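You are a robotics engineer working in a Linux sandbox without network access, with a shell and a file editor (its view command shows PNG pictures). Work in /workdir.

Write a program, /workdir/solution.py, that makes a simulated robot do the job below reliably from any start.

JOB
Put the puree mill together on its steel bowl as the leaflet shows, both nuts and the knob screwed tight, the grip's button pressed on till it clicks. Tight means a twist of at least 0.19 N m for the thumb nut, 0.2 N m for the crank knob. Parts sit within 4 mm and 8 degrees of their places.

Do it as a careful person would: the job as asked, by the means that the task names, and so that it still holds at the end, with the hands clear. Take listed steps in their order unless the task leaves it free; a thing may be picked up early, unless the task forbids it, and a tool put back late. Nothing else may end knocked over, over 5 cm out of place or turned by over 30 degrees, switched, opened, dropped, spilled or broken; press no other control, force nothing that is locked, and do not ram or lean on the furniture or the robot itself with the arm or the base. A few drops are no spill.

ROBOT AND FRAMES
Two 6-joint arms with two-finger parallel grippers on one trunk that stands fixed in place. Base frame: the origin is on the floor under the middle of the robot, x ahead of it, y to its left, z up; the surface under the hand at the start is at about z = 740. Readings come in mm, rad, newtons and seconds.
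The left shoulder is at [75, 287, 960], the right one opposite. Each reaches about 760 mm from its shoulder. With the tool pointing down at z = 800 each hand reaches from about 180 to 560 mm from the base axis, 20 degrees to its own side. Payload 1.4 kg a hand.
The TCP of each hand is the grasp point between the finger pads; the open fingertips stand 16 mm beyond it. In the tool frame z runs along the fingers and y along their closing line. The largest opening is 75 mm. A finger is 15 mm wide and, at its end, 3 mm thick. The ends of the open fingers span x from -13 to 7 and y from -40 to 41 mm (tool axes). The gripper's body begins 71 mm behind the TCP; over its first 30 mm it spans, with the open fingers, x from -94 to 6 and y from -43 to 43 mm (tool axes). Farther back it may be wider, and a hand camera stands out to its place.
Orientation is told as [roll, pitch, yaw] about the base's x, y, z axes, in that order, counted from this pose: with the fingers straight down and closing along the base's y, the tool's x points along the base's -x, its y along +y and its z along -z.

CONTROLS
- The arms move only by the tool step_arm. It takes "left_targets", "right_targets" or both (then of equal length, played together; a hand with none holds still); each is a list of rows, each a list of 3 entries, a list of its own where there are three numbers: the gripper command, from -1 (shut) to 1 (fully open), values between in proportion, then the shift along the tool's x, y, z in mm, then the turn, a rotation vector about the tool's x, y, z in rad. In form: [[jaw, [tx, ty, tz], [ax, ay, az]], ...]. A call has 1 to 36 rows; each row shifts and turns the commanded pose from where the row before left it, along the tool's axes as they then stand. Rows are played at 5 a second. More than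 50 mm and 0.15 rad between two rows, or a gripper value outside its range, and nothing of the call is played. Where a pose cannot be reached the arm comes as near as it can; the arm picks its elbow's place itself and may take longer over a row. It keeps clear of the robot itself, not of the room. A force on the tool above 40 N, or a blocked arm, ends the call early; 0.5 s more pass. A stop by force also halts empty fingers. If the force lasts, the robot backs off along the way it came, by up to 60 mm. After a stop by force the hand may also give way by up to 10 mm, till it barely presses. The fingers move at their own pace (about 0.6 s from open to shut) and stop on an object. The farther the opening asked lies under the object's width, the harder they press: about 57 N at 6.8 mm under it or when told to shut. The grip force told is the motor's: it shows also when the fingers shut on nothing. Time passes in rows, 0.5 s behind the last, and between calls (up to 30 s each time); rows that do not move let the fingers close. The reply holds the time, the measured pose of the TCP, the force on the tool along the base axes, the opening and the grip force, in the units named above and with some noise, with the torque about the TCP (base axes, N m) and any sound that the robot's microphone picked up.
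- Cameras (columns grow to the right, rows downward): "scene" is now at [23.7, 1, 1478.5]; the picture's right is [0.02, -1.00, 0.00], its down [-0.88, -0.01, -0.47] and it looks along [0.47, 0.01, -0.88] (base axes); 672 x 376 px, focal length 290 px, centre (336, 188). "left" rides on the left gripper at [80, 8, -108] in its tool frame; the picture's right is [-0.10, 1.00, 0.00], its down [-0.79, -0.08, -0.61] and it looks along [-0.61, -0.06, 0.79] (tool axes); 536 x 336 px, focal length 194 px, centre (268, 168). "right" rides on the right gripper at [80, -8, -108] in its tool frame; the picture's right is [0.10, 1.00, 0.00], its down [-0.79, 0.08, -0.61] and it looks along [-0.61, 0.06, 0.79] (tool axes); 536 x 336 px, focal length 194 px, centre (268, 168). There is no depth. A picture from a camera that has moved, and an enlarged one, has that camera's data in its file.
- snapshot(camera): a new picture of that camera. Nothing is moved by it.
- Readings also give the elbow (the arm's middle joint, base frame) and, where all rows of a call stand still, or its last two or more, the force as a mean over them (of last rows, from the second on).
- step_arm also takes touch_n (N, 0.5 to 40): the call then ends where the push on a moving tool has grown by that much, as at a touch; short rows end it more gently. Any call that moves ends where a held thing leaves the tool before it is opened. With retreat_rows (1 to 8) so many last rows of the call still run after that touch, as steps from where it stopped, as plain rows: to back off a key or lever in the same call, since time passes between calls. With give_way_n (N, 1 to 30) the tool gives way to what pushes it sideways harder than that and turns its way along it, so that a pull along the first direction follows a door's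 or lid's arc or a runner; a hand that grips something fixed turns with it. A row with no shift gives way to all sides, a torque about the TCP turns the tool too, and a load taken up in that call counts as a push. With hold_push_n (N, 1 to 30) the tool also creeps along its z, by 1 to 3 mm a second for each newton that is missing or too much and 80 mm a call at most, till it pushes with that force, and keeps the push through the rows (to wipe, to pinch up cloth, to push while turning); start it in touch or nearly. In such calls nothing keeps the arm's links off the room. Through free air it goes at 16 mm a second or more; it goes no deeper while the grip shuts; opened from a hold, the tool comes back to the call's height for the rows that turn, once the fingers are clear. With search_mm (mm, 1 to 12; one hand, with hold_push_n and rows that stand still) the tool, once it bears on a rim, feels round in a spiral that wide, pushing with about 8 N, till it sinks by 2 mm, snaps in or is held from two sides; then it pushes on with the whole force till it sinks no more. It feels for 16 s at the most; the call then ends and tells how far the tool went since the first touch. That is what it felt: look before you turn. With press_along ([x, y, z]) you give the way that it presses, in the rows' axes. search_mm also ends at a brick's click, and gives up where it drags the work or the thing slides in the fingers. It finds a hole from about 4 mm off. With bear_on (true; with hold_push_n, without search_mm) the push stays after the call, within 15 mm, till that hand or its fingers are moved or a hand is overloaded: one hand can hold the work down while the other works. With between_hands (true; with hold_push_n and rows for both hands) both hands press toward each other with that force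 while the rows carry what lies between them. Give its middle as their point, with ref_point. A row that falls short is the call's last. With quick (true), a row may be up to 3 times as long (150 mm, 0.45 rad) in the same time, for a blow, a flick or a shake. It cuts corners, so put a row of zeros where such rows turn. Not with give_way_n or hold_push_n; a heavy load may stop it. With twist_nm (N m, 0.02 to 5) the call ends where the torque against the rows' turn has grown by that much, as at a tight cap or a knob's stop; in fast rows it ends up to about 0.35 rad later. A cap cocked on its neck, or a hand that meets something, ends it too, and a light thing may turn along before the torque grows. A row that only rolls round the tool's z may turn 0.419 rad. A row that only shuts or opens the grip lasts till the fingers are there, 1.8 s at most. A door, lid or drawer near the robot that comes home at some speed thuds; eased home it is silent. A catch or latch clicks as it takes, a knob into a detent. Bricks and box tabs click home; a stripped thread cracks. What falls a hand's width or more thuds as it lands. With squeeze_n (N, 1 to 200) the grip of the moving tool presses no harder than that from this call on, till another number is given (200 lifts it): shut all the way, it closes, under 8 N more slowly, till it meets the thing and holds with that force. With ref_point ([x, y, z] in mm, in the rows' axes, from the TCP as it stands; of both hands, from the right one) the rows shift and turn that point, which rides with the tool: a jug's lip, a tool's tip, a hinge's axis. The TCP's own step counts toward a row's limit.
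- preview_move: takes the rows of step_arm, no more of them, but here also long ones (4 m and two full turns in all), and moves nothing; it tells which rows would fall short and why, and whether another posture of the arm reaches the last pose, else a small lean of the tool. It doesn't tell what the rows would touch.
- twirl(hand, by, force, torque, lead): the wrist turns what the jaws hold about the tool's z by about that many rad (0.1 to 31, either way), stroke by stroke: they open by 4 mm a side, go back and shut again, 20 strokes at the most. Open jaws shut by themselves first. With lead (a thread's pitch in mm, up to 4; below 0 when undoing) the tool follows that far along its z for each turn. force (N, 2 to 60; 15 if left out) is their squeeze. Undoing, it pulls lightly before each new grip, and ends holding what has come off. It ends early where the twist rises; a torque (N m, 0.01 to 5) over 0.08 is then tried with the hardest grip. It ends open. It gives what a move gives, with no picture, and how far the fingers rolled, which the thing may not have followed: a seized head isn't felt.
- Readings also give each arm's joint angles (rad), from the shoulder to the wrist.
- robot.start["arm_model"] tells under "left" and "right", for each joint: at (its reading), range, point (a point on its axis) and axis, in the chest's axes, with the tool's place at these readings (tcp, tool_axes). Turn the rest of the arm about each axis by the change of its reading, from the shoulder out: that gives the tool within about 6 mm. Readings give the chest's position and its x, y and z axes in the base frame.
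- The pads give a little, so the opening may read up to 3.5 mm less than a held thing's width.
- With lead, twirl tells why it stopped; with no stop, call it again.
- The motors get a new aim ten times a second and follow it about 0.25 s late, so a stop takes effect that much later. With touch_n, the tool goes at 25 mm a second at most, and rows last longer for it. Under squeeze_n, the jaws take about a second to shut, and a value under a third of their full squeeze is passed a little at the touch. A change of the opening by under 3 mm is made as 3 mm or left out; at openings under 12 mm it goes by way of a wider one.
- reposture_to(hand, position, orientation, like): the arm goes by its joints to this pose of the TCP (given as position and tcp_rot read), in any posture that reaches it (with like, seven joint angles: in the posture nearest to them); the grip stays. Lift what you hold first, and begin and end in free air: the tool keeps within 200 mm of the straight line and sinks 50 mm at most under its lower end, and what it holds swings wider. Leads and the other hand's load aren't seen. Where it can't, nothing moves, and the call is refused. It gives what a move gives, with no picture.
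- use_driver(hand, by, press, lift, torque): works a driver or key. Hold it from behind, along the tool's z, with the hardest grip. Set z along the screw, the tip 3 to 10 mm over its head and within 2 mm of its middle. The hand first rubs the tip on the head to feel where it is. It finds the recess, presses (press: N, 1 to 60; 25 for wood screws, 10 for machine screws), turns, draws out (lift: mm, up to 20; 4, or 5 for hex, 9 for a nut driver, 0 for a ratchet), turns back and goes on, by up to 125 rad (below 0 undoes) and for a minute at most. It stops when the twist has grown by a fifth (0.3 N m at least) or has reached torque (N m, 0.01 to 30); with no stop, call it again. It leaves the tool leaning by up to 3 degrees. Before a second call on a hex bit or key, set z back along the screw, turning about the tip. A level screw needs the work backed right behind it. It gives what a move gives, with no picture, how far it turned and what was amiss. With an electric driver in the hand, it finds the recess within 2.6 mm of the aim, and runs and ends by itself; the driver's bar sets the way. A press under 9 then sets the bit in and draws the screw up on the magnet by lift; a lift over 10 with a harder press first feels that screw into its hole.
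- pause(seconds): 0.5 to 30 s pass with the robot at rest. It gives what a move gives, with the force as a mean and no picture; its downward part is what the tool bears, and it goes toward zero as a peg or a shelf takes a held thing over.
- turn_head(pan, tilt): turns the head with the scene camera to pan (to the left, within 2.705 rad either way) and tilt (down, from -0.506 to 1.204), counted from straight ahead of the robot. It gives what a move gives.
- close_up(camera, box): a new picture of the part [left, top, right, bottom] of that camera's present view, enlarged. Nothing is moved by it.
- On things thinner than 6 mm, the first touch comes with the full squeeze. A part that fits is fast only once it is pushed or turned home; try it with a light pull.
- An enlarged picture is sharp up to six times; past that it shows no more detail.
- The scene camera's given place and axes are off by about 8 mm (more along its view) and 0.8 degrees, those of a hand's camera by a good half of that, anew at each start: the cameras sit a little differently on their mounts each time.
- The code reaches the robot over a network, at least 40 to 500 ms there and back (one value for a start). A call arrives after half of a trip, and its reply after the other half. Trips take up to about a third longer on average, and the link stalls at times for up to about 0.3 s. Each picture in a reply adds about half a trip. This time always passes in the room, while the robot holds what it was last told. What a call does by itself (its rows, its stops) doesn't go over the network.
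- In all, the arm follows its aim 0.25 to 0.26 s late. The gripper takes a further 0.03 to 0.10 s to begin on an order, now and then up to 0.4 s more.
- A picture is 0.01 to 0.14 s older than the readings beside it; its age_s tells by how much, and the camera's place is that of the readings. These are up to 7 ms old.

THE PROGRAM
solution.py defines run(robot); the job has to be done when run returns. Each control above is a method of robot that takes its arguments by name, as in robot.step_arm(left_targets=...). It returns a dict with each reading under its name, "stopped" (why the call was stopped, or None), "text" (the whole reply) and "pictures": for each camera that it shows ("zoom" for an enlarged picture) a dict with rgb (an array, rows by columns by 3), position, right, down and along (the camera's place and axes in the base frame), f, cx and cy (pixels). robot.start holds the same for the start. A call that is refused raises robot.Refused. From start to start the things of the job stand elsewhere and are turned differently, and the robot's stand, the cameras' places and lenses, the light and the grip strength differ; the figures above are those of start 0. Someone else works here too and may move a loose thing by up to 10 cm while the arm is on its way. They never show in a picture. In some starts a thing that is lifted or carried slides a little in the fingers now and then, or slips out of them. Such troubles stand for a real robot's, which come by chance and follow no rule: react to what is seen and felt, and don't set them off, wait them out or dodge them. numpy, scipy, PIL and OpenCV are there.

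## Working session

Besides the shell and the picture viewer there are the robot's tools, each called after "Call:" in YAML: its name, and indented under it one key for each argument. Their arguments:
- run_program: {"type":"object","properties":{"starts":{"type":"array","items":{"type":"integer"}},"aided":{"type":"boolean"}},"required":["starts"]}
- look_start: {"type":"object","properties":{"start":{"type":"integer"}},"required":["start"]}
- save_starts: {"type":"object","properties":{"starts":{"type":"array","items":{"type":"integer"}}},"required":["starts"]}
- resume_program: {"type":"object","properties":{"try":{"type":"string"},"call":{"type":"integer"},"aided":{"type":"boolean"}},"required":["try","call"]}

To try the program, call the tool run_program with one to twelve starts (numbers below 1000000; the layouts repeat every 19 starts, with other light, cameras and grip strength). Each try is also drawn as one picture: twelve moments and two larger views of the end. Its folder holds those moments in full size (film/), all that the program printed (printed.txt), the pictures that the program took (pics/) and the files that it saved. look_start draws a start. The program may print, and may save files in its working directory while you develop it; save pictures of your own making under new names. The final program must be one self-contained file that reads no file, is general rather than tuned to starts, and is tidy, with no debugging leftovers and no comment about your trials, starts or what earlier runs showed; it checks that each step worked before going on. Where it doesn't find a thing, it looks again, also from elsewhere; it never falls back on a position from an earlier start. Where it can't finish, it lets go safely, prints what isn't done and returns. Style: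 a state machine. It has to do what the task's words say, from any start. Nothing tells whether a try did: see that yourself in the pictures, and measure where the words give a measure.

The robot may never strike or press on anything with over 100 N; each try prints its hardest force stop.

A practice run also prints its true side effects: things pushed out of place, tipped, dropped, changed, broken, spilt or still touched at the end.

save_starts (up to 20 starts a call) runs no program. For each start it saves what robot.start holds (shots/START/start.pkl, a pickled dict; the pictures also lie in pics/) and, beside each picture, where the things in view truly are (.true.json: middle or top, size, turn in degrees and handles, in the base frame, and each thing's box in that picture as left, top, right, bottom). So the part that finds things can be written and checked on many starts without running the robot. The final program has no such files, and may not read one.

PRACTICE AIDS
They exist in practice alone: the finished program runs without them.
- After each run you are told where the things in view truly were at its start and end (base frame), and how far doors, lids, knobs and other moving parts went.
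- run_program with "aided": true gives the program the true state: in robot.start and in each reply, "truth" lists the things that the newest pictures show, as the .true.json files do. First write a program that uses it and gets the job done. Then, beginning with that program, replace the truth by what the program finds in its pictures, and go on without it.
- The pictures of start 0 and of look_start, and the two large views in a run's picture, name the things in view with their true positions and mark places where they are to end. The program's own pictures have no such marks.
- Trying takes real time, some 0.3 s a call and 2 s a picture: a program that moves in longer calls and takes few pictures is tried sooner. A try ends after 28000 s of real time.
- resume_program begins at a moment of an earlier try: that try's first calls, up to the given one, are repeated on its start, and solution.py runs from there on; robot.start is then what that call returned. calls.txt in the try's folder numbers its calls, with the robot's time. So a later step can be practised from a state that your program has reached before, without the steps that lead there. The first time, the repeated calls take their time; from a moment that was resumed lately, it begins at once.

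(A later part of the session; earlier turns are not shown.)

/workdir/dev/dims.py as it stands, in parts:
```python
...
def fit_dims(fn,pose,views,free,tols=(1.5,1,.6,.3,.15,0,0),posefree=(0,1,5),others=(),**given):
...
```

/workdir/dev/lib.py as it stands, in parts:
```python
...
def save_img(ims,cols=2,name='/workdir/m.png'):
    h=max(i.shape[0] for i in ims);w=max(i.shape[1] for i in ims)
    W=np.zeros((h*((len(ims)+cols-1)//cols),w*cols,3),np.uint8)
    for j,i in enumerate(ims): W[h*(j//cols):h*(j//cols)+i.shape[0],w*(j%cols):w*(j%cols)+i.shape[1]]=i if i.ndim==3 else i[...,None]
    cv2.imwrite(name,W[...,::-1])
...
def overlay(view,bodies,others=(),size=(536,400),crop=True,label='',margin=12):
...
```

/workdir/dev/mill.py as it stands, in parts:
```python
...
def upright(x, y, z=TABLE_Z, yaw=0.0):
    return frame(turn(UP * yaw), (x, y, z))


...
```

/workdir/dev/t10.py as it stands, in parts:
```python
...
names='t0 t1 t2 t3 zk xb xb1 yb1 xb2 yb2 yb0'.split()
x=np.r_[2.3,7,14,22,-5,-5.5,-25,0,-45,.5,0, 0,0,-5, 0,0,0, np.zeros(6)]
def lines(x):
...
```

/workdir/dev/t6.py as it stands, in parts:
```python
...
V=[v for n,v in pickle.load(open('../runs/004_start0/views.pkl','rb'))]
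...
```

View /workdir/m.png

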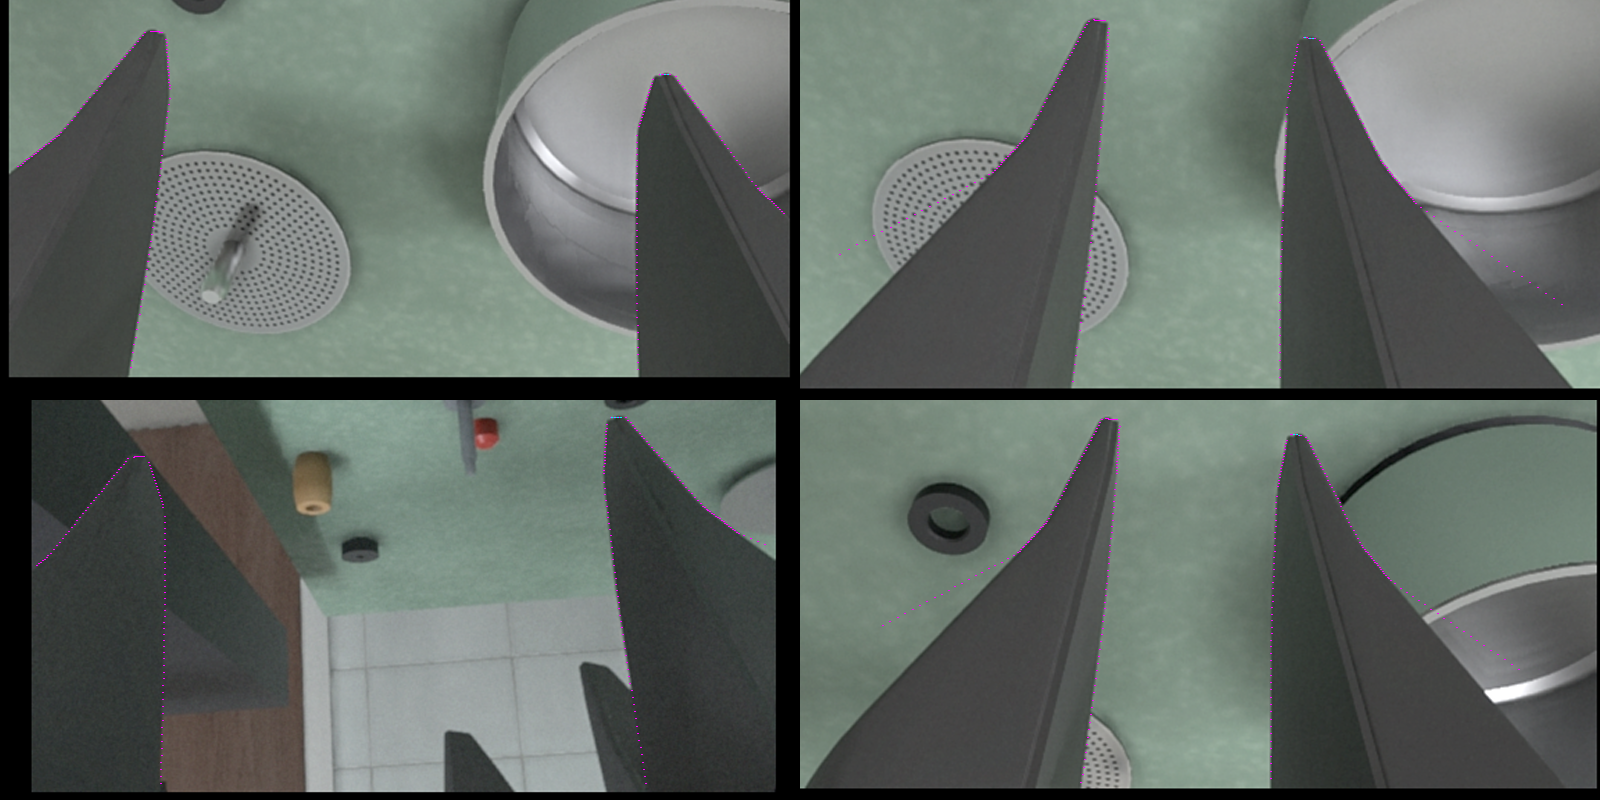

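```bash
cd /workdir/dev && sed -i 's/x=np.r_\[2.3,7,14,22,-5,-5.5,-25,0,-45,.5,0,/x=np.r_[2.6,7.5,10.4,16.2,-11,-6.2,-22.3,0.2,-42,1.8,0,/' t10.py && python3 t10.py && cat > t8.py <<'EOF'
from t6 import *
ims=[]
s,p=fit_dims(hopper,upright(501.67*k,351.39*k,740,-159*DEG),[V[i] for i in(8,21,22,24,25)],'ro ri h rl zl rb rfl zf0 zf1 rs rw zlug lw ll sx st'.split(),tols=(1,.7,.5,.3,.15,0,0),zf0=14,zf1=16.3,rl=50,zl=4,rs=60,rb=57.5)
for i in(8,21): ims.append(overlay(V[i],[(s,p)],label=i))
s,p=fit_dims(washer,upright(216.5,-19,740,0),[V[i] for i in(11,51)],'r ri h'.split(),tols=(1,.7,.5,.3,.15,0,0),r=9.2,ri=7.4,h=14)
for i in(11,51): ims.append(overlay(V[i],[(s,p)],label=i))
save_img(ims,2)
EOF
python3 t8.py
```

```text
[(0, 75.0), (0, 26.3), (0, 74.2), (0, 74.2), (1, 75.0), (0, 75.0), (0, 26.3), (0, 74.2), (0, 26.6)]
[ 1.17  0.96 -6.47  0.    0.    0.  ] 0.8528611269778578
[ 6.62 -4.08 -0.33 -0.    0.    0.  ] 0.5978465621003282
{'t0': 2.62, 't1': 7.48, 't2': 10.3, 't3': 16.27, 'zk': -11.26, 'xb': -6.18, 'xb1': -22.35, 'yb1': 0.19, 'xb2': -42.48, 'yb2': 1.9, 'yb0': 0.08} [ 1.26  0.94 -6.39  6.75 -3.99 -0.03] [-0.02  0.1  -0.04 -0.05  0.4   0.28] 0.7589495507911386 0.33644156741227327
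[0.04 0.05 0.08 0.1  0.18 0.18 0.25 0.04 0.41 0.08 0.03 0.04 0.01 0.07 0.06 0.07 0.12 0.02 0.15 0.03 0.14 0.17 0.14]
[[ 6.74 -4.05 -1.02  0.89]
 [ 1.22  0.97 -6.83  0.9 ]]
[-1.18 -0.16 -1.15  0.93] [4.19 2.28 5.2  0.04] [-10.16  -4.05 -10.8    0.8 ] [ 6.74  5.84 11.58  0.98]
hopper [498.68 349.28 740.  ] -158.9 score 0.56 ro=72.02(0.03) ri=68.35(0.03) h=66.12(0.03) rl=47.81(0.05) zl=3.10(0.12) rb=56.93(0.07) rfl=67.13(0.04) zf0=14.18(0.06) zf1=16.30(0.05) rs=59.02(0.07) rw=62.06(0.06) zlug=64.91(0.05) lw=14.79(0.03) ll=100.02(0.04) sx=86.05(0.03) st=84.26(0.09)
washer [216.98 -18.8  740.  ] -0.0 score 0.53 r=8.76(0.03) ri=7.92(0.03) h=13.19(0.09)
```

View /workdir/m.png

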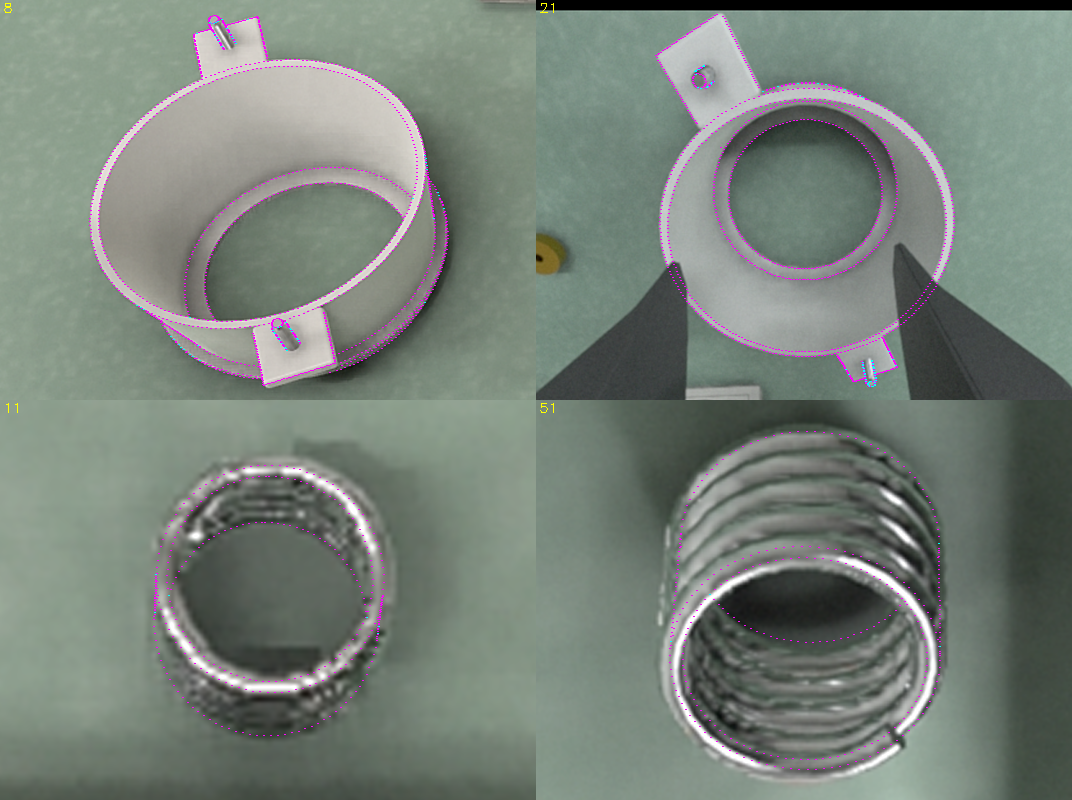

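```bash
cd /workdir && ls . src dev runs && cat src/10_geometry.py src/20_table.py
```

```text
.:
dev
lay.py
layouts.txt
m.png
m0.png
m1.png
mont.py
pics
runs
shots
solution.py
src
start0

dev:
__pycache__
base.py
dims.py
exp.py
lib.py
mill.py
reg0.py
reg1.py
reg2.py
t1.py
t10.py
t2.py
t3.py
t4.py
t5.py
t6.py
t7.py
t8.py
t9.py

runs:
002_start0
003_start0
004_start0
005_start0

src:
10_geometry.py
20_table.py
30_shapes.py
40_fit.py
50_arm.py
"""Assembles the puree mill on its bowl.

The scene camera maps the table's speckle; each picture of a hand camera is
matched to that map, which tells where the hand truly is.  Parts are located by
fitting the edges of their shapes to the pictures.  Lengths are in mm, angles
in rad, and poses are 4 x 4 matrices in the frame of the table map.
"""
import itertools

import cv2
import numpy as np
from scipy import ndimage
from scipy.optimize import least_squares
from scipy.spatial.transform import Rotation

TABLE_Z = 740.0
UP = np.array([0.0, 0.0, 1.0])
DEG = np.pi / 180
TOOL_DOWN = np.diag([-1.0, 1.0, -1.0])
FULL_OPENING = 75.0
SIDES = {"left": 1, "right": -1}


class Setback(Exception):
    """A step did not work out; the state machine decides how to go on."""


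# ---------------------------------------------------------------- geometry

def frame(rotation=np.eye(3), position=(0, 0, 0)):
    pose = np.eye(4)
    pose[:3, :3] = rotation
    pose[:3, 3] = position
    return pose


def turn(rotvec):
    return cv2.Rodrigues(np.asarray(rotvec, float))[0]


def rotvec_of(rotation):
    return Rotation.from_matrix(rotation).as_rotvec()


def inverse(pose):
    return frame(pose[:3, :3].T, -pose[:3, :3].T @ pose[:3, 3])


def apply(pose, points):
    return np.asarray(points, float) @ pose[:3, :3].T + pose[:3, 3]


def upright(x, y, z=TABLE_Z, yaw=0.0):
    return frame(turn(UP * yaw), (x, y, z))


def tool_pose(position, yaw=0.0, lean=0.0):
    """Fingers down, the camera looking toward yaw; lean swings the fingers that way."""
    return frame(turn(UP * yaw) @ turn([0, -lean, 0]) @ TOOL_DOWN, position)


def shifted(pose, shift):
    return frame(pose[:3, :3], pose[:3, 3] + shift)


def nudged(pose, change):
    """The pose shifted by change[:3] and turned about its own origin by change[3:]."""
    return frame(turn(change[3:]) @ pose[:3, :3], pose[:3, 3] + change[:3])


def change_between(start, end):
    return np.r_[end[:3, 3] - start[:3, 3], rotvec_of(end[:3, :3] @ start[:3, :3].T)]


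def yaw_of(pose):
    return np.arctan2(pose[1, 0] - pose[0, 1], pose[0, 0] + pose[1, 1])


def tilt_of(pose):
    return np.arccos(np.clip(pose[2, 2], -1, 1))


def bearing(vector):
    return np.arctan2(vector[1], vector[0])


def heading(angle):
    return np.array([np.cos(angle), np.sin(angle), 0.0])


def wrapped(angle, period=2 * np.pi):
    return (angle + period / 2) % period - period / 2


def norm(vectors):
    return np.linalg.norm(vectors, axis=-1)


def unit(vectors):
    return vectors / np.maximum(norm(vectors), 1e-9)[..., None]


def blurred(image, sigma):
    return cv2.GaussianBlur(image, (0, 0), sigma)


def peak_offset(before, at, after):
    """Where a parabola through three samples peaks, counted from the middle one."""
    return 0.5 * (before - after) / np.minimum(before - 2 * at + after, -1e-9)


# ---------------------------------------------------------------- pictures and the table map

class View:
    """A picture with its camera's pose and lens."""

    def __init__(self, picture, pose=None):
        self.rgb = np.asarray(picture["rgb"], np.uint8)
        self.f = picture["f"]
        self.centre = np.array([picture["cx"], picture["cy"]]) - 0.5
        self.size = np.array(self.rgb.shape[1::-1])
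        axes = np.column_stack([picture["right"], picture["down"], picture["along"]])
        self.told_pose = frame(Rotation.from_matrix(axes).as_matrix(), picture["position"])
        self.pose = self.told_pose if pose is None else pose

    def project(self, points, pose=None):
        local = apply(inverse(self.pose if pose is None else pose), points)
        return self.centre + self.f * local[..., :2] / np.maximum(local[..., 2:], 1.0)

    def rays(self, pixels, pose=None):
        flat = (np.asarray(pixels, float) - self.centre) / self.f
        rotation = (self.pose if pose is None else pose)[:3, :3]
        return flat @ rotation[:, :2].T + rotation[:, 2]

    def on_level(self, pixels, z=TABLE_Z, pose=None):
        eye = (self.pose if pose is None else pose)[:3, 3]
        rays = self.rays(pixels, pose)
        return eye + rays * (z - eye[2]) / rays[..., 2:]

    def shows(self, pixels, border=0):
        return np.all((pixels >= border) & (pixels <= self.size - 1 - border), axis=-1)

    def from_above(self, corner, shape, z=TABLE_Z):
        """The picture laid on a level, 1 mm a cell (rows along x), and the cells it covers."""
        back = inverse(self.pose)
        lens = np.array([[self.f, 0, self.centre[0]], [0, self.f, self.centre[1]], [0, 0, 1]])
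        warp = lens @ np.column_stack([back[:3, 1], back[:3, 0], apply(back, [*corner, z])])
        flags = cv2.INTER_LINEAR | cv2.WARP_INVERSE_MAP
        size = (int(shape[1]), int(shape[0]))
        covered = cv2.warpPerspective(np.full(self.rgb.shape[:2], 255, np.uint8), warp, size, flags=flags)
        depth = warp[2, 0] * np.arange(size[0]) + warp[2, 1] * np.arange(size[1])[:, None] + warp[2, 2]
        return cv2.warpPerspective(self.rgb, warp, size, flags=flags), (covered == 255) & (depth > 0)


def log_colours(rgb, sigma=1.0):
    return np.log(blurred(rgb.astype(np.float32), sigma) + 4)


def greenness(logs):
    return logs[..., 1] - 0.5 * (logs[..., 0] + logs[..., 2])


def speckle(rgb, covered):
    """The fine grain of the green table top at even contrast, and where it is seen."""
    logs = log_colours(rgb)
    grey = logs.mean(axis=2)
    bare = covered & (greenness(logs) > 0.07) & (np.abs(grey - blurred(grey, 2.3)) < 0.09)
    bare = cv2.erode(bare.astype(np.float32), np.ones((5, 5), np.uint8))

    def local_mean(values, sigma):
        return blurred(values * bare, sigma) / np.maximum(blurred(bare, sigma), 1e-3)

    grain = grey - local_mean(grey, 3.5)
    return np.clip(grain / np.sqrt(local_mean(grain ** 2, 8) + 1e-6), -2.5, 2.5) * bare, bare


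class TableMap:
    """The table top seen from above; it locates any camera that sees enough of it."""

    CORNER = np.array([0, -900])
    SHAPE = np.array([1000, 1800])

    def __init__(self, views):
        grain, count = np.zeros((2, *self.SHAPE), np.float32)
        for view in views:
            part, bare = speckle(*view.from_above(self.CORNER, self.SHAPE))
            grain += part
            count += bare
        self.grain = grain / np.maximum(count, 1)
        self.bare = count > 0

    def matches(self, view, reach, half, spacing):
        """Pixels of the view and the table points that they show, sought within reach."""
        eye = view.pose[:3, 3]
        span = np.clip(2.2 * (eye[2] - TABLE_Z), 200, 480)
        border = half + reach
        low = np.maximum(eye[:2] - span - self.CORNER, border).astype(int)
        high = np.minimum(eye[:2] + span - self.CORNER, self.SHAPE - border - 1).astype(int)
        grain, bare = speckle(*view.from_above(self.CORNER + low, high - low))
        filled = cv2.blur(bare, (2 * half + 1, 2 * half + 1))
        seen, true = [], []
        for row, col in itertools.product(*(range(half, n - half, spacing) for n in grain.shape)):
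            if filled[row, col] < 0.75:
                continue
            r, c = low + (row, col)
            score = cv2.matchTemplate(self.grain[r - border:r + border + 1, c - border:c + border + 1],
                                      grain[row - half:row + half + 1, col - half:col + half + 1], cv2.TM_CCORR)
            i, j = np.unravel_index(score.argmax(), score.shape)
            if 0 < min(i, j) and max(i, j) < 2 * reach and score[i, j] > 0.22 * (2 * half + 1) ** 2:
                offset = (i + peak_offset(*score[i - 1:i + 2, j]), j + peak_offset(*score[i, j - 1:j + 2]))
                seen.append([*(self.CORNER + (r, c)), TABLE_Z])
                true.append([*(self.CORNER + (r, c) + offset - reach), TABLE_Z])
        return view.project(np.reshape(seen, (-1, 3))), np.reshape(true, (-1, 3))

    def locate(self, view, reach):
        """Corrects view.pose; returns the matched pixels and points, or None with the pose kept."""
        guess = view.pose
        spacing = int(np.clip((guess[2, 3] - TABLE_Z) / 12, 8, 20))
        pixels, points = self.matches(view, reach, 18, spacing + 8)
        if len(points) < 10:
            return None
        warp, agree = cv2.findHomography(view.on_level(pixels)[:, :2], points[:, :2], cv2.RANSAC, 2.0)
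        if warp is None or agree.sum() < 10:
            return None
        pixels, points = pixels[agree.ravel() > 0], points[agree.ravel() > 0]
        for stage in range(3):
            if stage:
                pixels, points = self.matches(view, 4, 14, spacing)
            if len(points) < 10:
                break
            fit = least_squares(lambda x: (view.project(points, nudged(view.pose, x)) - pixels).ravel(),
                                np.zeros(6), loss="soft_l1", f_scale=0.3, x_scale=[1, 1, 1, .005, .005, .005])
            view.pose = nudged(view.pose, fit.x)
            close = norm(view.on_level(pixels) - points) < 0.9
            if stage and close.sum() >= 25 and close.mean() > 0.5 and norm(fit.x[:3]) < 1.0:
                return pixels[close], points[close]
        view.pose = guess
        return None
```

```bash
cd /workdir && cat src/30_shapes.py src/40_fit.py src/50_arm.py
```

```text
# ---------------------------------------------------------------- shapes

class Outline:
    """Signed distance to a flat polygon, looked up in a grid."""

    CELL, MARGIN = 0.2, 12.0

    def __init__(self, polygon, holes=()):
        polygon = np.array(polygon, float)
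        self.low = polygon.min(axis=0) - self.MARGIN
        self.high = polygon.max(axis=0) + self.MARGIN
        inside = np.zeros(np.ceil((self.high - self.low) / self.CELL).astype(int)[::-1] + 1, np.uint8)
        for points, value in [(polygon, 1)] + [(hole, 0) for hole in holes]:
            corners = np.round((np.array(points) - self.low) / self.CELL * 16).astype(np.int32)
            cv2.fillPoly(inside, [corners], value, shift=4)
        self.grid = self.CELL * (cv2.distanceTransform(1 - inside, cv2.DIST_L2, 5)
                                 - cv2.distanceTransform(inside, cv2.DIST_L2, 5) + inside)

    def distance(self, points):
        near = np.clip(points, self.low, self.high)
        cells = np.round((near - self.low) / self.CELL).astype(int)
        return self.grid[cells[:, 1], cells[:, 0]] + norm(points - near)


def ring_points(radius, centre=(0, 0), count=48, start=0.0, end=2 * np.pi):
    angles = np.linspace(start, end, count + 1)
    return np.column_stack([np.cos(angles), np.sin(angles)]) * radius + centre


def rectangle(x0, x1, y0, y1, rounding=0.0):
    corners = [(x1 - rounding, y1 - rounding), (x0 + rounding, y1 - rounding),
               (x0 + rounding, y0 + rounding), (x1 - rounding, y0 + rounding)]
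    points = np.vstack([ring_points(rounding, corner, 5 if rounding else 0, i * np.pi / 2, (i + 1) * np.pi / 2)
                        for i, corner in enumerate(corners)])
    return np.vstack([points, points[:1]])


class Shape:
    """A rigid thing as solids, which hide and collide, and as the edges that pictures show of it."""

    def __init__(self):
        self.solids, self.cones = [], []
        self.points, self.tangents = np.zeros((2, 0, 3))

    def lathe(self, profile, centre=(0, 0)):
        """A solid turned about an upright axis; the profile is a list of (radius, height)."""
        outline = Outline([(r or -3.0, z) for r, z in profile])
        self.solids.append(lambda p: outline.distance(np.column_stack([norm(p[:, :2] - centre), p[:, 2]])))
        return self

    def prism(self, polygon, low, high, holes=(), axes=(0, 1, 2)):
        outline = Outline(polygon, holes)

        def distance(points):
            flat = outline.distance(points[:, axes[:2]])
            along = np.maximum(low - points[:, axes[2]], points[:, axes[2]] - high)
            return np.where((flat > 0) & (along > 0), np.hypot(flat, along), np.maximum(flat, along))

        self.solids.append(distance)
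        return self

    def edge(self, line, z=None, spacing=None):
        """An edge along a list of points, which are (x, y) if the level z is given."""
        line = np.array(line, float)
        if z is not None:
            line = np.column_stack([line, np.broadcast_to(z, len(line))])
        lengths = np.r_[0, np.cumsum(norm(np.diff(line, axis=0)))]
        spacing = spacing or np.clip(lengths[-1] / 100, 0.5, 2.0)
        marks = np.arange(spacing / 2, lengths[-1], spacing)
        points = np.column_stack([np.interp(marks, lengths, values) for values in line.T])
        tangents = unit(np.diff(line, axis=0))[np.searchsorted(lengths, marks) - 1]
        self.points, self.tangents = np.vstack([self.points, points]), np.vstack([self.tangents, tangents])
        return self

    def rings(self, *rings, centre=(0, 0)):
        for radius, z in rings:
            self.edge(ring_points(radius, centre, 180), z)
        return self

    def flank(self, *profile, centre=(0, 0)):
        """A turned surface whose contour shows as an edge."""
        self.cones += [(np.array(centre, float), *a, *b) for a, b in zip(profile, profile[1:])]
        return self

    def distance(self, points):
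        return np.min([solid(points) for solid in self.solids], axis=0)

    def edges_from(self, eye):
        points, tangents = [self.points], [self.tangents]
        for centre, r0, z0, r1, z1 in self.cones:
            offset = eye[:2] - centre
            cosine = (r0 + (r1 - r0) * (eye[2] - z0) / (z1 - z0)) / norm(offset)
            count = int(np.clip(abs(z1 - z0) / 0.5, 1, 40))
            share = (np.arange(count)[:, None] + 0.5) / count
            for side in (-1, 1) if abs(cosine) < 0.95 else ():
                outward = heading(bearing(offset) + side * np.arccos(cosine))
                start, end = (np.r_[centre, z] + r * outward for r, z in ((r0, z0), (r1, z1)))
                points.append(start + share * (end - start))
                tangents.append(np.tile(unit(end - start), (count, 1)))
        return np.vstack(points), np.vstack(tangents)


def clearance(points, bodies):
    """Distance from each point to the nearest of the (shape, pose) bodies."""
    return np.min([shape.distance(apply(inverse(pose), points)) for shape, pose in bodies], axis=0)


def in_sight(points, eye, bodies):
    """Which points no body hides from the eye."""
    rays, ranges = unit(eye - points), np.minimum(norm(eye - points) - 25, 400)
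    travelled = np.full(len(points), 0.7)
    seen = np.ones(len(points), bool)
    active = np.arange(len(points))
    while len(active):
        room = clearance(points[active] + rays[active] * travelled[active, None], bodies)
        seen[active[room < -0.1]] = False
        travelled[active] += np.maximum(room, 0.6)
        active = active[(room >= -0.1) & (travelled[active] < ranges[active])]
    return seen


# ---------------------------------------------------------------- fitting shapes to pictures

class EdgeTrack:
    """The edges of some bodies as one view shows them, and the picture's edges near them."""

    def __init__(self, view, bodies, others=()):
        eye = view.pose[:3, 3]
        points, tangents = [], []
        for shape, pose in bodies:
            local_points, local_tangents = shape.edges_from(apply(inverse(pose), eye))
            points.append(apply(pose, local_points))
            tangents.append(local_tangents @ pose[:3, :3].T)
        points, tangents = np.vstack(points), np.vstack(tangents)
        keep = view.shows(view.project(points), 3) & ((points - eye) @ view.pose[:3, 2] > 20)
        keep[keep] = in_sight(points[keep], eye, [*bodies, *others])
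        self.view, self.points, self.tangents = view, points[keep], tangents[keep]
        self.scale = view.f / max(np.median((points - eye) @ view.pose[:3, 2]), 30)
        self.image = blurred(view.rgb.astype(np.float32), 0.7)
        self.pixels = self.normals = self.offsets = self.strengths = None

    def place(self, motion):
        points = apply(motion, self.points)
        self.pixels = self.view.project(points)
        along = unit(self.view.project(points + 0.1 * self.tangents @ motion[:3, :3].T) - self.pixels)
        self.normals = along[:, ::-1] * (1, -1)

    def shift_scores(self, reach):
        """How well the edges match under each shift in the picture, and the pixels per step."""
        step = max(1, int(reach * self.scale / 30))
        radius = int(np.ceil(reach * self.scale / step))
        small = cv2.resize(self.image, None, fx=1 / step, fy=1 / step, interpolation=cv2.INTER_AREA)
        across, down = (cv2.Sobel(small, cv2.CV_32F, *order) / 8 for order in ((1, 0), (0, 1)))
        sectors = np.round(np.arctan2(self.normals[:, 1], self.normals[:, 0]) / (np.pi / 8)).astype(int) % 8
        cells = np.round((self.pixels + 0.5) / step - 0.5).astype(int)
        inside = np.all((cells >= 0) & (cells < small.shape[1::-1]), axis=1)
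        scores = np.zeros((2 * radius + 1, 2 * radius + 1), np.float32)
        for sector in np.unique(sectors):
            cosine, sine = np.cos(sector * np.pi / 8), np.sin(sector * np.pi / 8)
            slope = np.maximum(norm(across * cosine + down * sine) - norm(down * cosine - across * sine), 0)
            response = np.pad(edge_strength(slope, small.mean(axis=2)), radius)
            for col, row in cells[inside & (sectors == sector)]:
                scores += response[row:row + 2 * radius + 1, col:col + 2 * radius + 1]
        return scores / max(len(cells), 1), step

    def scan(self, motion, radius):
        """Notes the picture's edges that cross each point's normal within so many pixels."""
        self.place(motion)
        steps = np.arange(-np.ceil(radius) - 2, np.ceil(radius) + 2.1, 0.5)
        along = self.normals[:, ::-1] * (1, -1)
        lines = []
        for side in (-1.5, 0, 1.5):
            spots = ((self.pixels + side * along)[:, None] + self.normals[:, None] * steps[:, None]).astype(np.float32)
            lines.append(cv2.remap(self.image, spots, None, cv2.INTER_CUBIC, borderMode=cv2.BORDER_REPLICATE))
        colours = np.mean(lines, axis=0)
        slope = norm(colours[:, 2:] - colours[:, :-2])
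        crosswise = norm(lines[2] - lines[0])[:, 2:-2] / 3
        before, at, after = slope[:, :-2], slope[:, 1:-1], slope[:, 2:]
        peaks = (at >= before) & (at > after) & (at > 0.4 * ndimage.maximum_filter1d(at, 13, axis=1))
        self.offsets = steps[2:-2] + 0.5 * np.clip(peak_offset(before, at, after), -1, 1)
        self.strengths = peaks * edge_strength(np.maximum(at - 1.5 * crosswise, 0), colours[:, 2:-2].mean(axis=2))

    def travel(self, motion):
        return np.sum((self.view.project(apply(motion, self.points)) - self.pixels) * self.normals, axis=1)

    def pull(self, motion, tolerance):
        """For each point, the way to its likeliest edge in pixels and how much that counts."""
        gaps = self.offsets - self.travel(motion)[:, None]
        weights = self.strengths * np.exp(-0.5 * (gaps / tolerance) ** 2)
        best = (np.arange(len(gaps)), weights.argmax(axis=1))
        return gaps[best], weights[best]


def edge_strength(slope, brightness):
    """From 0 for grain to 1 for a clear edge."""
    ratio = (slope / (2.0 + 0.03 * brightness)) ** 2
    return ratio / (1 + ratio)


class Fit:
    """The pose at which a group of shapes best matches the edges in some views.

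    shapes are (shape, pose within the group); spread gives the expected error of the guess along and about
    its own axes; reach is how far the first view is searched; others are bodies that may be in the way.
    """

    EDGE_NOISE = 1.5

    def __init__(self, shapes, guess, views, spread, reach=0.0, others=(), tolerance=1.0):
        self.shapes, self.guess, self.views, self.others = shapes, guess, views, others
        self.spread = np.maximum(spread, 1e-6)
        self.change = np.zeros(6)
        self.score, self.seen = 0.0, 0
        self.covariance = np.diag(self.spread ** 2)
        if reach:
            self.search(reach)
        self.refine(tolerance)

    @property
    def pose(self):
        return self.pose_at(self.change)

    def pose_at(self, change):
        return self.guess @ frame(turn(change[3:]), change[:3])

    def tracks(self, views):
        bodies = [(shape, self.pose @ place) for shape, place in self.shapes]
        tracks = [EdgeTrack(view, bodies, self.others) for view in views]
        return [track for track in tracks if len(track.points) >= 8], inverse(self.pose)

    def search(self, reach):
        tracks, back = self.tracks(self.views[:1])
        for track in tracks:
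            track.place(np.eye(4))
            scores, step = track.shift_scores(reach)
            shifts = np.stack(np.meshgrid(*[np.arange(len(scores)) - len(scores) // 2] * 2), axis=-1)
            scores *= 1 - 0.15 * (norm(shifts) / (len(scores) // 2)) ** 2
            aim = track.pixels + step * shifts[np.unravel_index(scores.argmax(), scores.shape)]

            def misses(share):
                moved = track.view.project(apply(self.pose_at(share * self.spread) @ back, track.points))
                return np.r_[np.mean(moved - aim, axis=0) / 0.1, share]

            self.change = least_squares(misses, np.zeros(6), method="lm").x * self.spread

    def refine(self, tolerance):
        for stage in ((1.0, 1.0, 0.7, 0.7, 0.5, 0.35), (0.25, 0.1, 0.0, 0.0)):
            tracks, back = self.tracks(self.views)
            if not tracks:
                return
            for track in tracks:
                track.scan(np.eye(4), 2.5 * (0.8 + stage[0] * tolerance * track.scale))
            for share in stage:
                weights = self.improve(tracks, back, share * tolerance)
        self.score, self.seen = weights.mean(), len(weights)

    def improve(self, tracks, back, tolerance):
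        """One weighted least-squares step toward the edges."""
        information, gradient = np.eye(6), -self.change / self.spread
        motion, all_weights = self.pose @ back, []
        for track in tracks:
            gaps, weights = track.pull(motion, 0.8 + tolerance * track.scale)
            slopes = np.column_stack([track.travel(self.pose_at(self.change + step) @ back)
                                      for step in np.diag(1e-3 * self.spread)])
            slopes = (slopes - track.travel(motion)[:, None]) / (1e-3 * self.EDGE_NOISE)
            information += slopes.T @ (slopes * weights[:, None])
            gradient += slopes.T @ (gaps * weights) / self.EDGE_NOISE
            all_weights.append(weights)
        self.change = self.change + np.linalg.solve(information, gradient) * self.spread
        self.covariance = np.linalg.inv(information) * np.outer(self.spread, self.spread)
        return np.concatenate(all_weights)


# ---------------------------------------------------------------- the arms

class Kinematics:
    """Closed-form joint angles of an arm, from the model that the robot gives."""

    def __init__(self, model, chest):
        points, axes = np.array(model["point"]) + chest, np.array(model["axis"])
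        tool = frame(np.array(model["tool_axes"]).T, np.array(model["tcp"]) + chest)
        self.limits = np.array(model["range"])[[0, 1, 3, 4, 5, 6]]
        self.base = points[0] * (1, 1, 0)
        wrist = points[6] + axes[6] * ((points[5] - points[6]) @ axes[6])
        self.wrist_in_tool = apply(inverse(tool), wrist)
        outward = np.cross(axes[1], UP)
        chain = [complex((p - self.base) @ outward, p[2]) for p in (points[1], points[3], points[4], wrist)]
        self.shoulder = chain[0]
        self.lengths = np.abs(np.diff(chain))
        self.signs = np.sign([axes[0, 2], -1, 1, -1, axes[5] @ outward, axes[6] @ tool[:3, 2]])
        self.zero = np.zeros(6)
        self.signs[2] = -1
        self.zero = np.array(model["at"])[[0, 1, 3, 4, 5, 6]] - self.solve(tool)[0]

    def solve(self, pose):
        """Joint angles, points on the joints' axes and those axes; None where the arm is too short."""
        wrist = apply(pose, self.wrist_in_tool)
        azimuth = bearing(wrist - self.base)
        outward, across = heading(azimuth), heading(azimuth + np.pi / 2)
        along = pose[:3, 2]
        pitch = np.arctan2(along @ outward, -along[2]) - np.pi / 2
        upper, fore, neck = self.lengths
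        knuckle = complex((wrist - self.base) @ outward, wrist[2]) - neck * np.exp(1j * pitch)
        line = knuckle - self.shoulder
        cosine = (abs(line) ** 2 + upper ** 2 - fore ** 2) / (2 * abs(line) * upper)
        if abs(cosine) >= 1:
            return None
        raised = np.angle(line) + np.arccos(cosine)
        elbow = self.shoulder + upper * np.exp(1j * raised)
        slope = np.angle(knuckle - elbow)
        swing_axis = unit(np.cross(along, across))
        roll = np.arctan2(-pose[:3, 1] @ swing_axis, pose[:3, 0] @ swing_axis)
        angles = [azimuth, raised, slope - raised, pitch - slope, np.arcsin(along @ across), wrapped(roll + np.pi)]
        points = [self.base + outward * p.real + UP * p.imag for p in (self.shoulder, elbow, knuckle)]
        return (self.zero + self.signs * angles, np.array([self.base, *points, wrist, wrist]),
                np.array([UP, across, across, across, swing_axis, along]))

    def slack(self, pose):
        """How far the joints stay from their limits at this pose; below 0 it is out of reach."""
        solved = self.solve(pose)
        if solved is None:
            return -1.0
        stretch = self.lengths[:2].sum() - norm(solved[1][3] - solved[1][1])
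        return min(np.min(solved[0] - self.limits[:, 0]), np.min(self.limits[:, 1] - solved[0]), (stretch - 6) / 60)


class PoseError:
    """Learns how the hand's true pose differs from the pose that its motors read."""

    NOISE = np.array([1.0, 1.0, 1.0, 0.004, 0.004, 0.004])

    def __init__(self, kinematics):
        self.kinematics = kinematics
        self.samples = []
        self.weights = None

    def basis(self, read):
        """Columns: the change of pose that each likely cause would bring, at its likely size."""
        solved = self.kinematics.solve(read)
        while solved is None:
            read = shifted(read, 10 * unit(self.kinematics.base + UP * read[2, 3] - read[:3, 3]) - 3 * UP)
            solved = self.kinematics.solve(read)
        _, points, axes = solved
        tip, none = read[:3, 3], np.zeros(3)
        columns = []
        for point, axis in zip(points, axes):
            sweep = np.cross(axis, tip - point)
            columns += [0.015 * np.r_[sweep, axis], 0.04 * np.r_[none, axis], 3e-5 * sweep[2] * np.r_[sweep, axis]]
        for axis in (*np.eye(3), *read[:3, :3].T, axes[1], np.cross(axes[1], UP), axes[4]):
            columns += [np.r_[4 * axis, none], np.r_[none, 0.004 * axis]]
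        for axis in axes[3:5]:
            columns.append(np.r_[2 * np.cross(axis, read[:3, 0]), none])
        return np.array(columns).T

    def learn(self, read, true):
        self.samples = [s for s in self.samples if self.nearness(s[0], read) < 0.95]
        self.samples.append((read, self.basis(read), change_between(read, true)))
        rows = np.vstack([basis / self.NOISE[:, None] for _, basis, _ in self.samples])
        values = np.concatenate([error / self.NOISE for _, _, error in self.samples])
        self.weights = np.linalg.solve(rows.T @ rows + np.eye(rows.shape[1]), rows.T @ values)

    @staticmethod
    def nearness(one, other):
        change = change_between(one, other)
        return np.exp(-(norm(change[:3]) / 200) ** 2 - (norm(change[3:]) / 1.0) ** 2)

    def at(self, read):
        if not self.samples:
            return np.zeros(6)
        last, basis, error = self.samples[-1]
        return self.basis(read) @ self.weights + self.nearness(last, read) * (error - basis @ self.weights)

    def true_pose(self, read):
        return nudged(read, self.at(read))

    def read_pose(self, true):
        read = true
        for _ in range(3):
            read = nudged(true, -self.at(read))
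        return read


class Arm:
    """One arm with its gripper and camera, moved by true poses."""

    def __init__(self, robot, side):
        self.robot, self.side = robot, side
        self.reply = robot.start
        self.kinematics = Kinematics(robot.start["arm_model"][side], robot.start["chest position"])
        self.error = PoseError(self.kinematics)
        self.command = self.read
        self.opening = FULL_OPENING
        self.mount = inverse(self.read) @ View(robot.start["pictures"][side]).told_pose

    def reading(self, name):
        return np.array(self.reply[f"{self.side}_{name}"])

    @property
    def read(self):
        rotation = Rotation.from_euler("xyz", self.reading("tcp_rot")).as_matrix()
        return frame(rotation @ TOOL_DOWN, self.reading("position"))

    @property
    def pose(self):
        return self.error.true_pose(self.read)

    def rows_through(self, commands, pace, spin=0.13):
        """Rows that lead the commanded pose through the given ones, and the pose after each row."""
        rows, poses, last = [], [], self.command
        jaw = float(np.clip(2 * self.opening / FULL_OPENING - 1, -1, 1))
        for command in commands:
            change = change_between(last, command)
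            count = int(max(1, np.ceil(norm(change[:3]) / pace), np.ceil(norm(change[3:]) / spin)))
            for _ in range(count):
                back = last[:3, :3].T
                rows.append([jaw, (back @ change[:3] / count).tolist(), (back @ change[3:] / count).tolist()])
                last = nudged(last, change / count)
                poses.append(last)
        return rows, poses

    def play(self, commands, pace=40.0, spin=0.13, **options):
        """Leads the commanded pose through the given ones; returns why it stopped early, or None."""
        rows, poses = self.rows_through(commands, pace, spin)
        for first in range(0, len(rows), 36):
            self.reply = self.robot.step_arm(**{f"{self.side}_targets": rows[first:first + 36]}, **options)
            if self.reply["stopped"] or "out of reach" in self.reply["text"]:
                self.command = self.read
                return self.reply["stopped"] or "out of reach"
            self.command = poses[first:first + 36][-1]
        return None

    def move(self, *poses, **options):
        return self.play([self.error.read_pose(pose) for pose in poses], **options)

    def look(self, table):
        """A picture from the hand; where it shows enough table, the hand's true pose is learnt."""
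        view = View(self.robot.snapshot(camera=self.side)["pictures"][self.side], self.pose @ self.mount)
        view.matched = (self.error.samples and table.locate(view, 14)) or table.locate(view, 60)
        if view.matched:
            self.error.learn(self.read, view.pose @ inverse(self.mount))
        return view


def close_up(robot, camera, wide, points, border=6.0):
    """An enlarged picture of the part of a wide view that holds the points."""
    pixels = wide.project(points)
    low, high = pixels.min(axis=0) - border, pixels.max(axis=0) + border
    size = np.ceil(wide.size * np.clip(np.max((high - low) / wide.size), 1 / 6, 0.9))
    corner = np.clip(np.round((low + high - size) / 2), 0, wide.size - size)
    box = [int(v) for v in (*corner, *(corner + size))]
    return View(robot.close_up(camera=camera, box=box)["pictures"]["zoom"], wide.pose)
```

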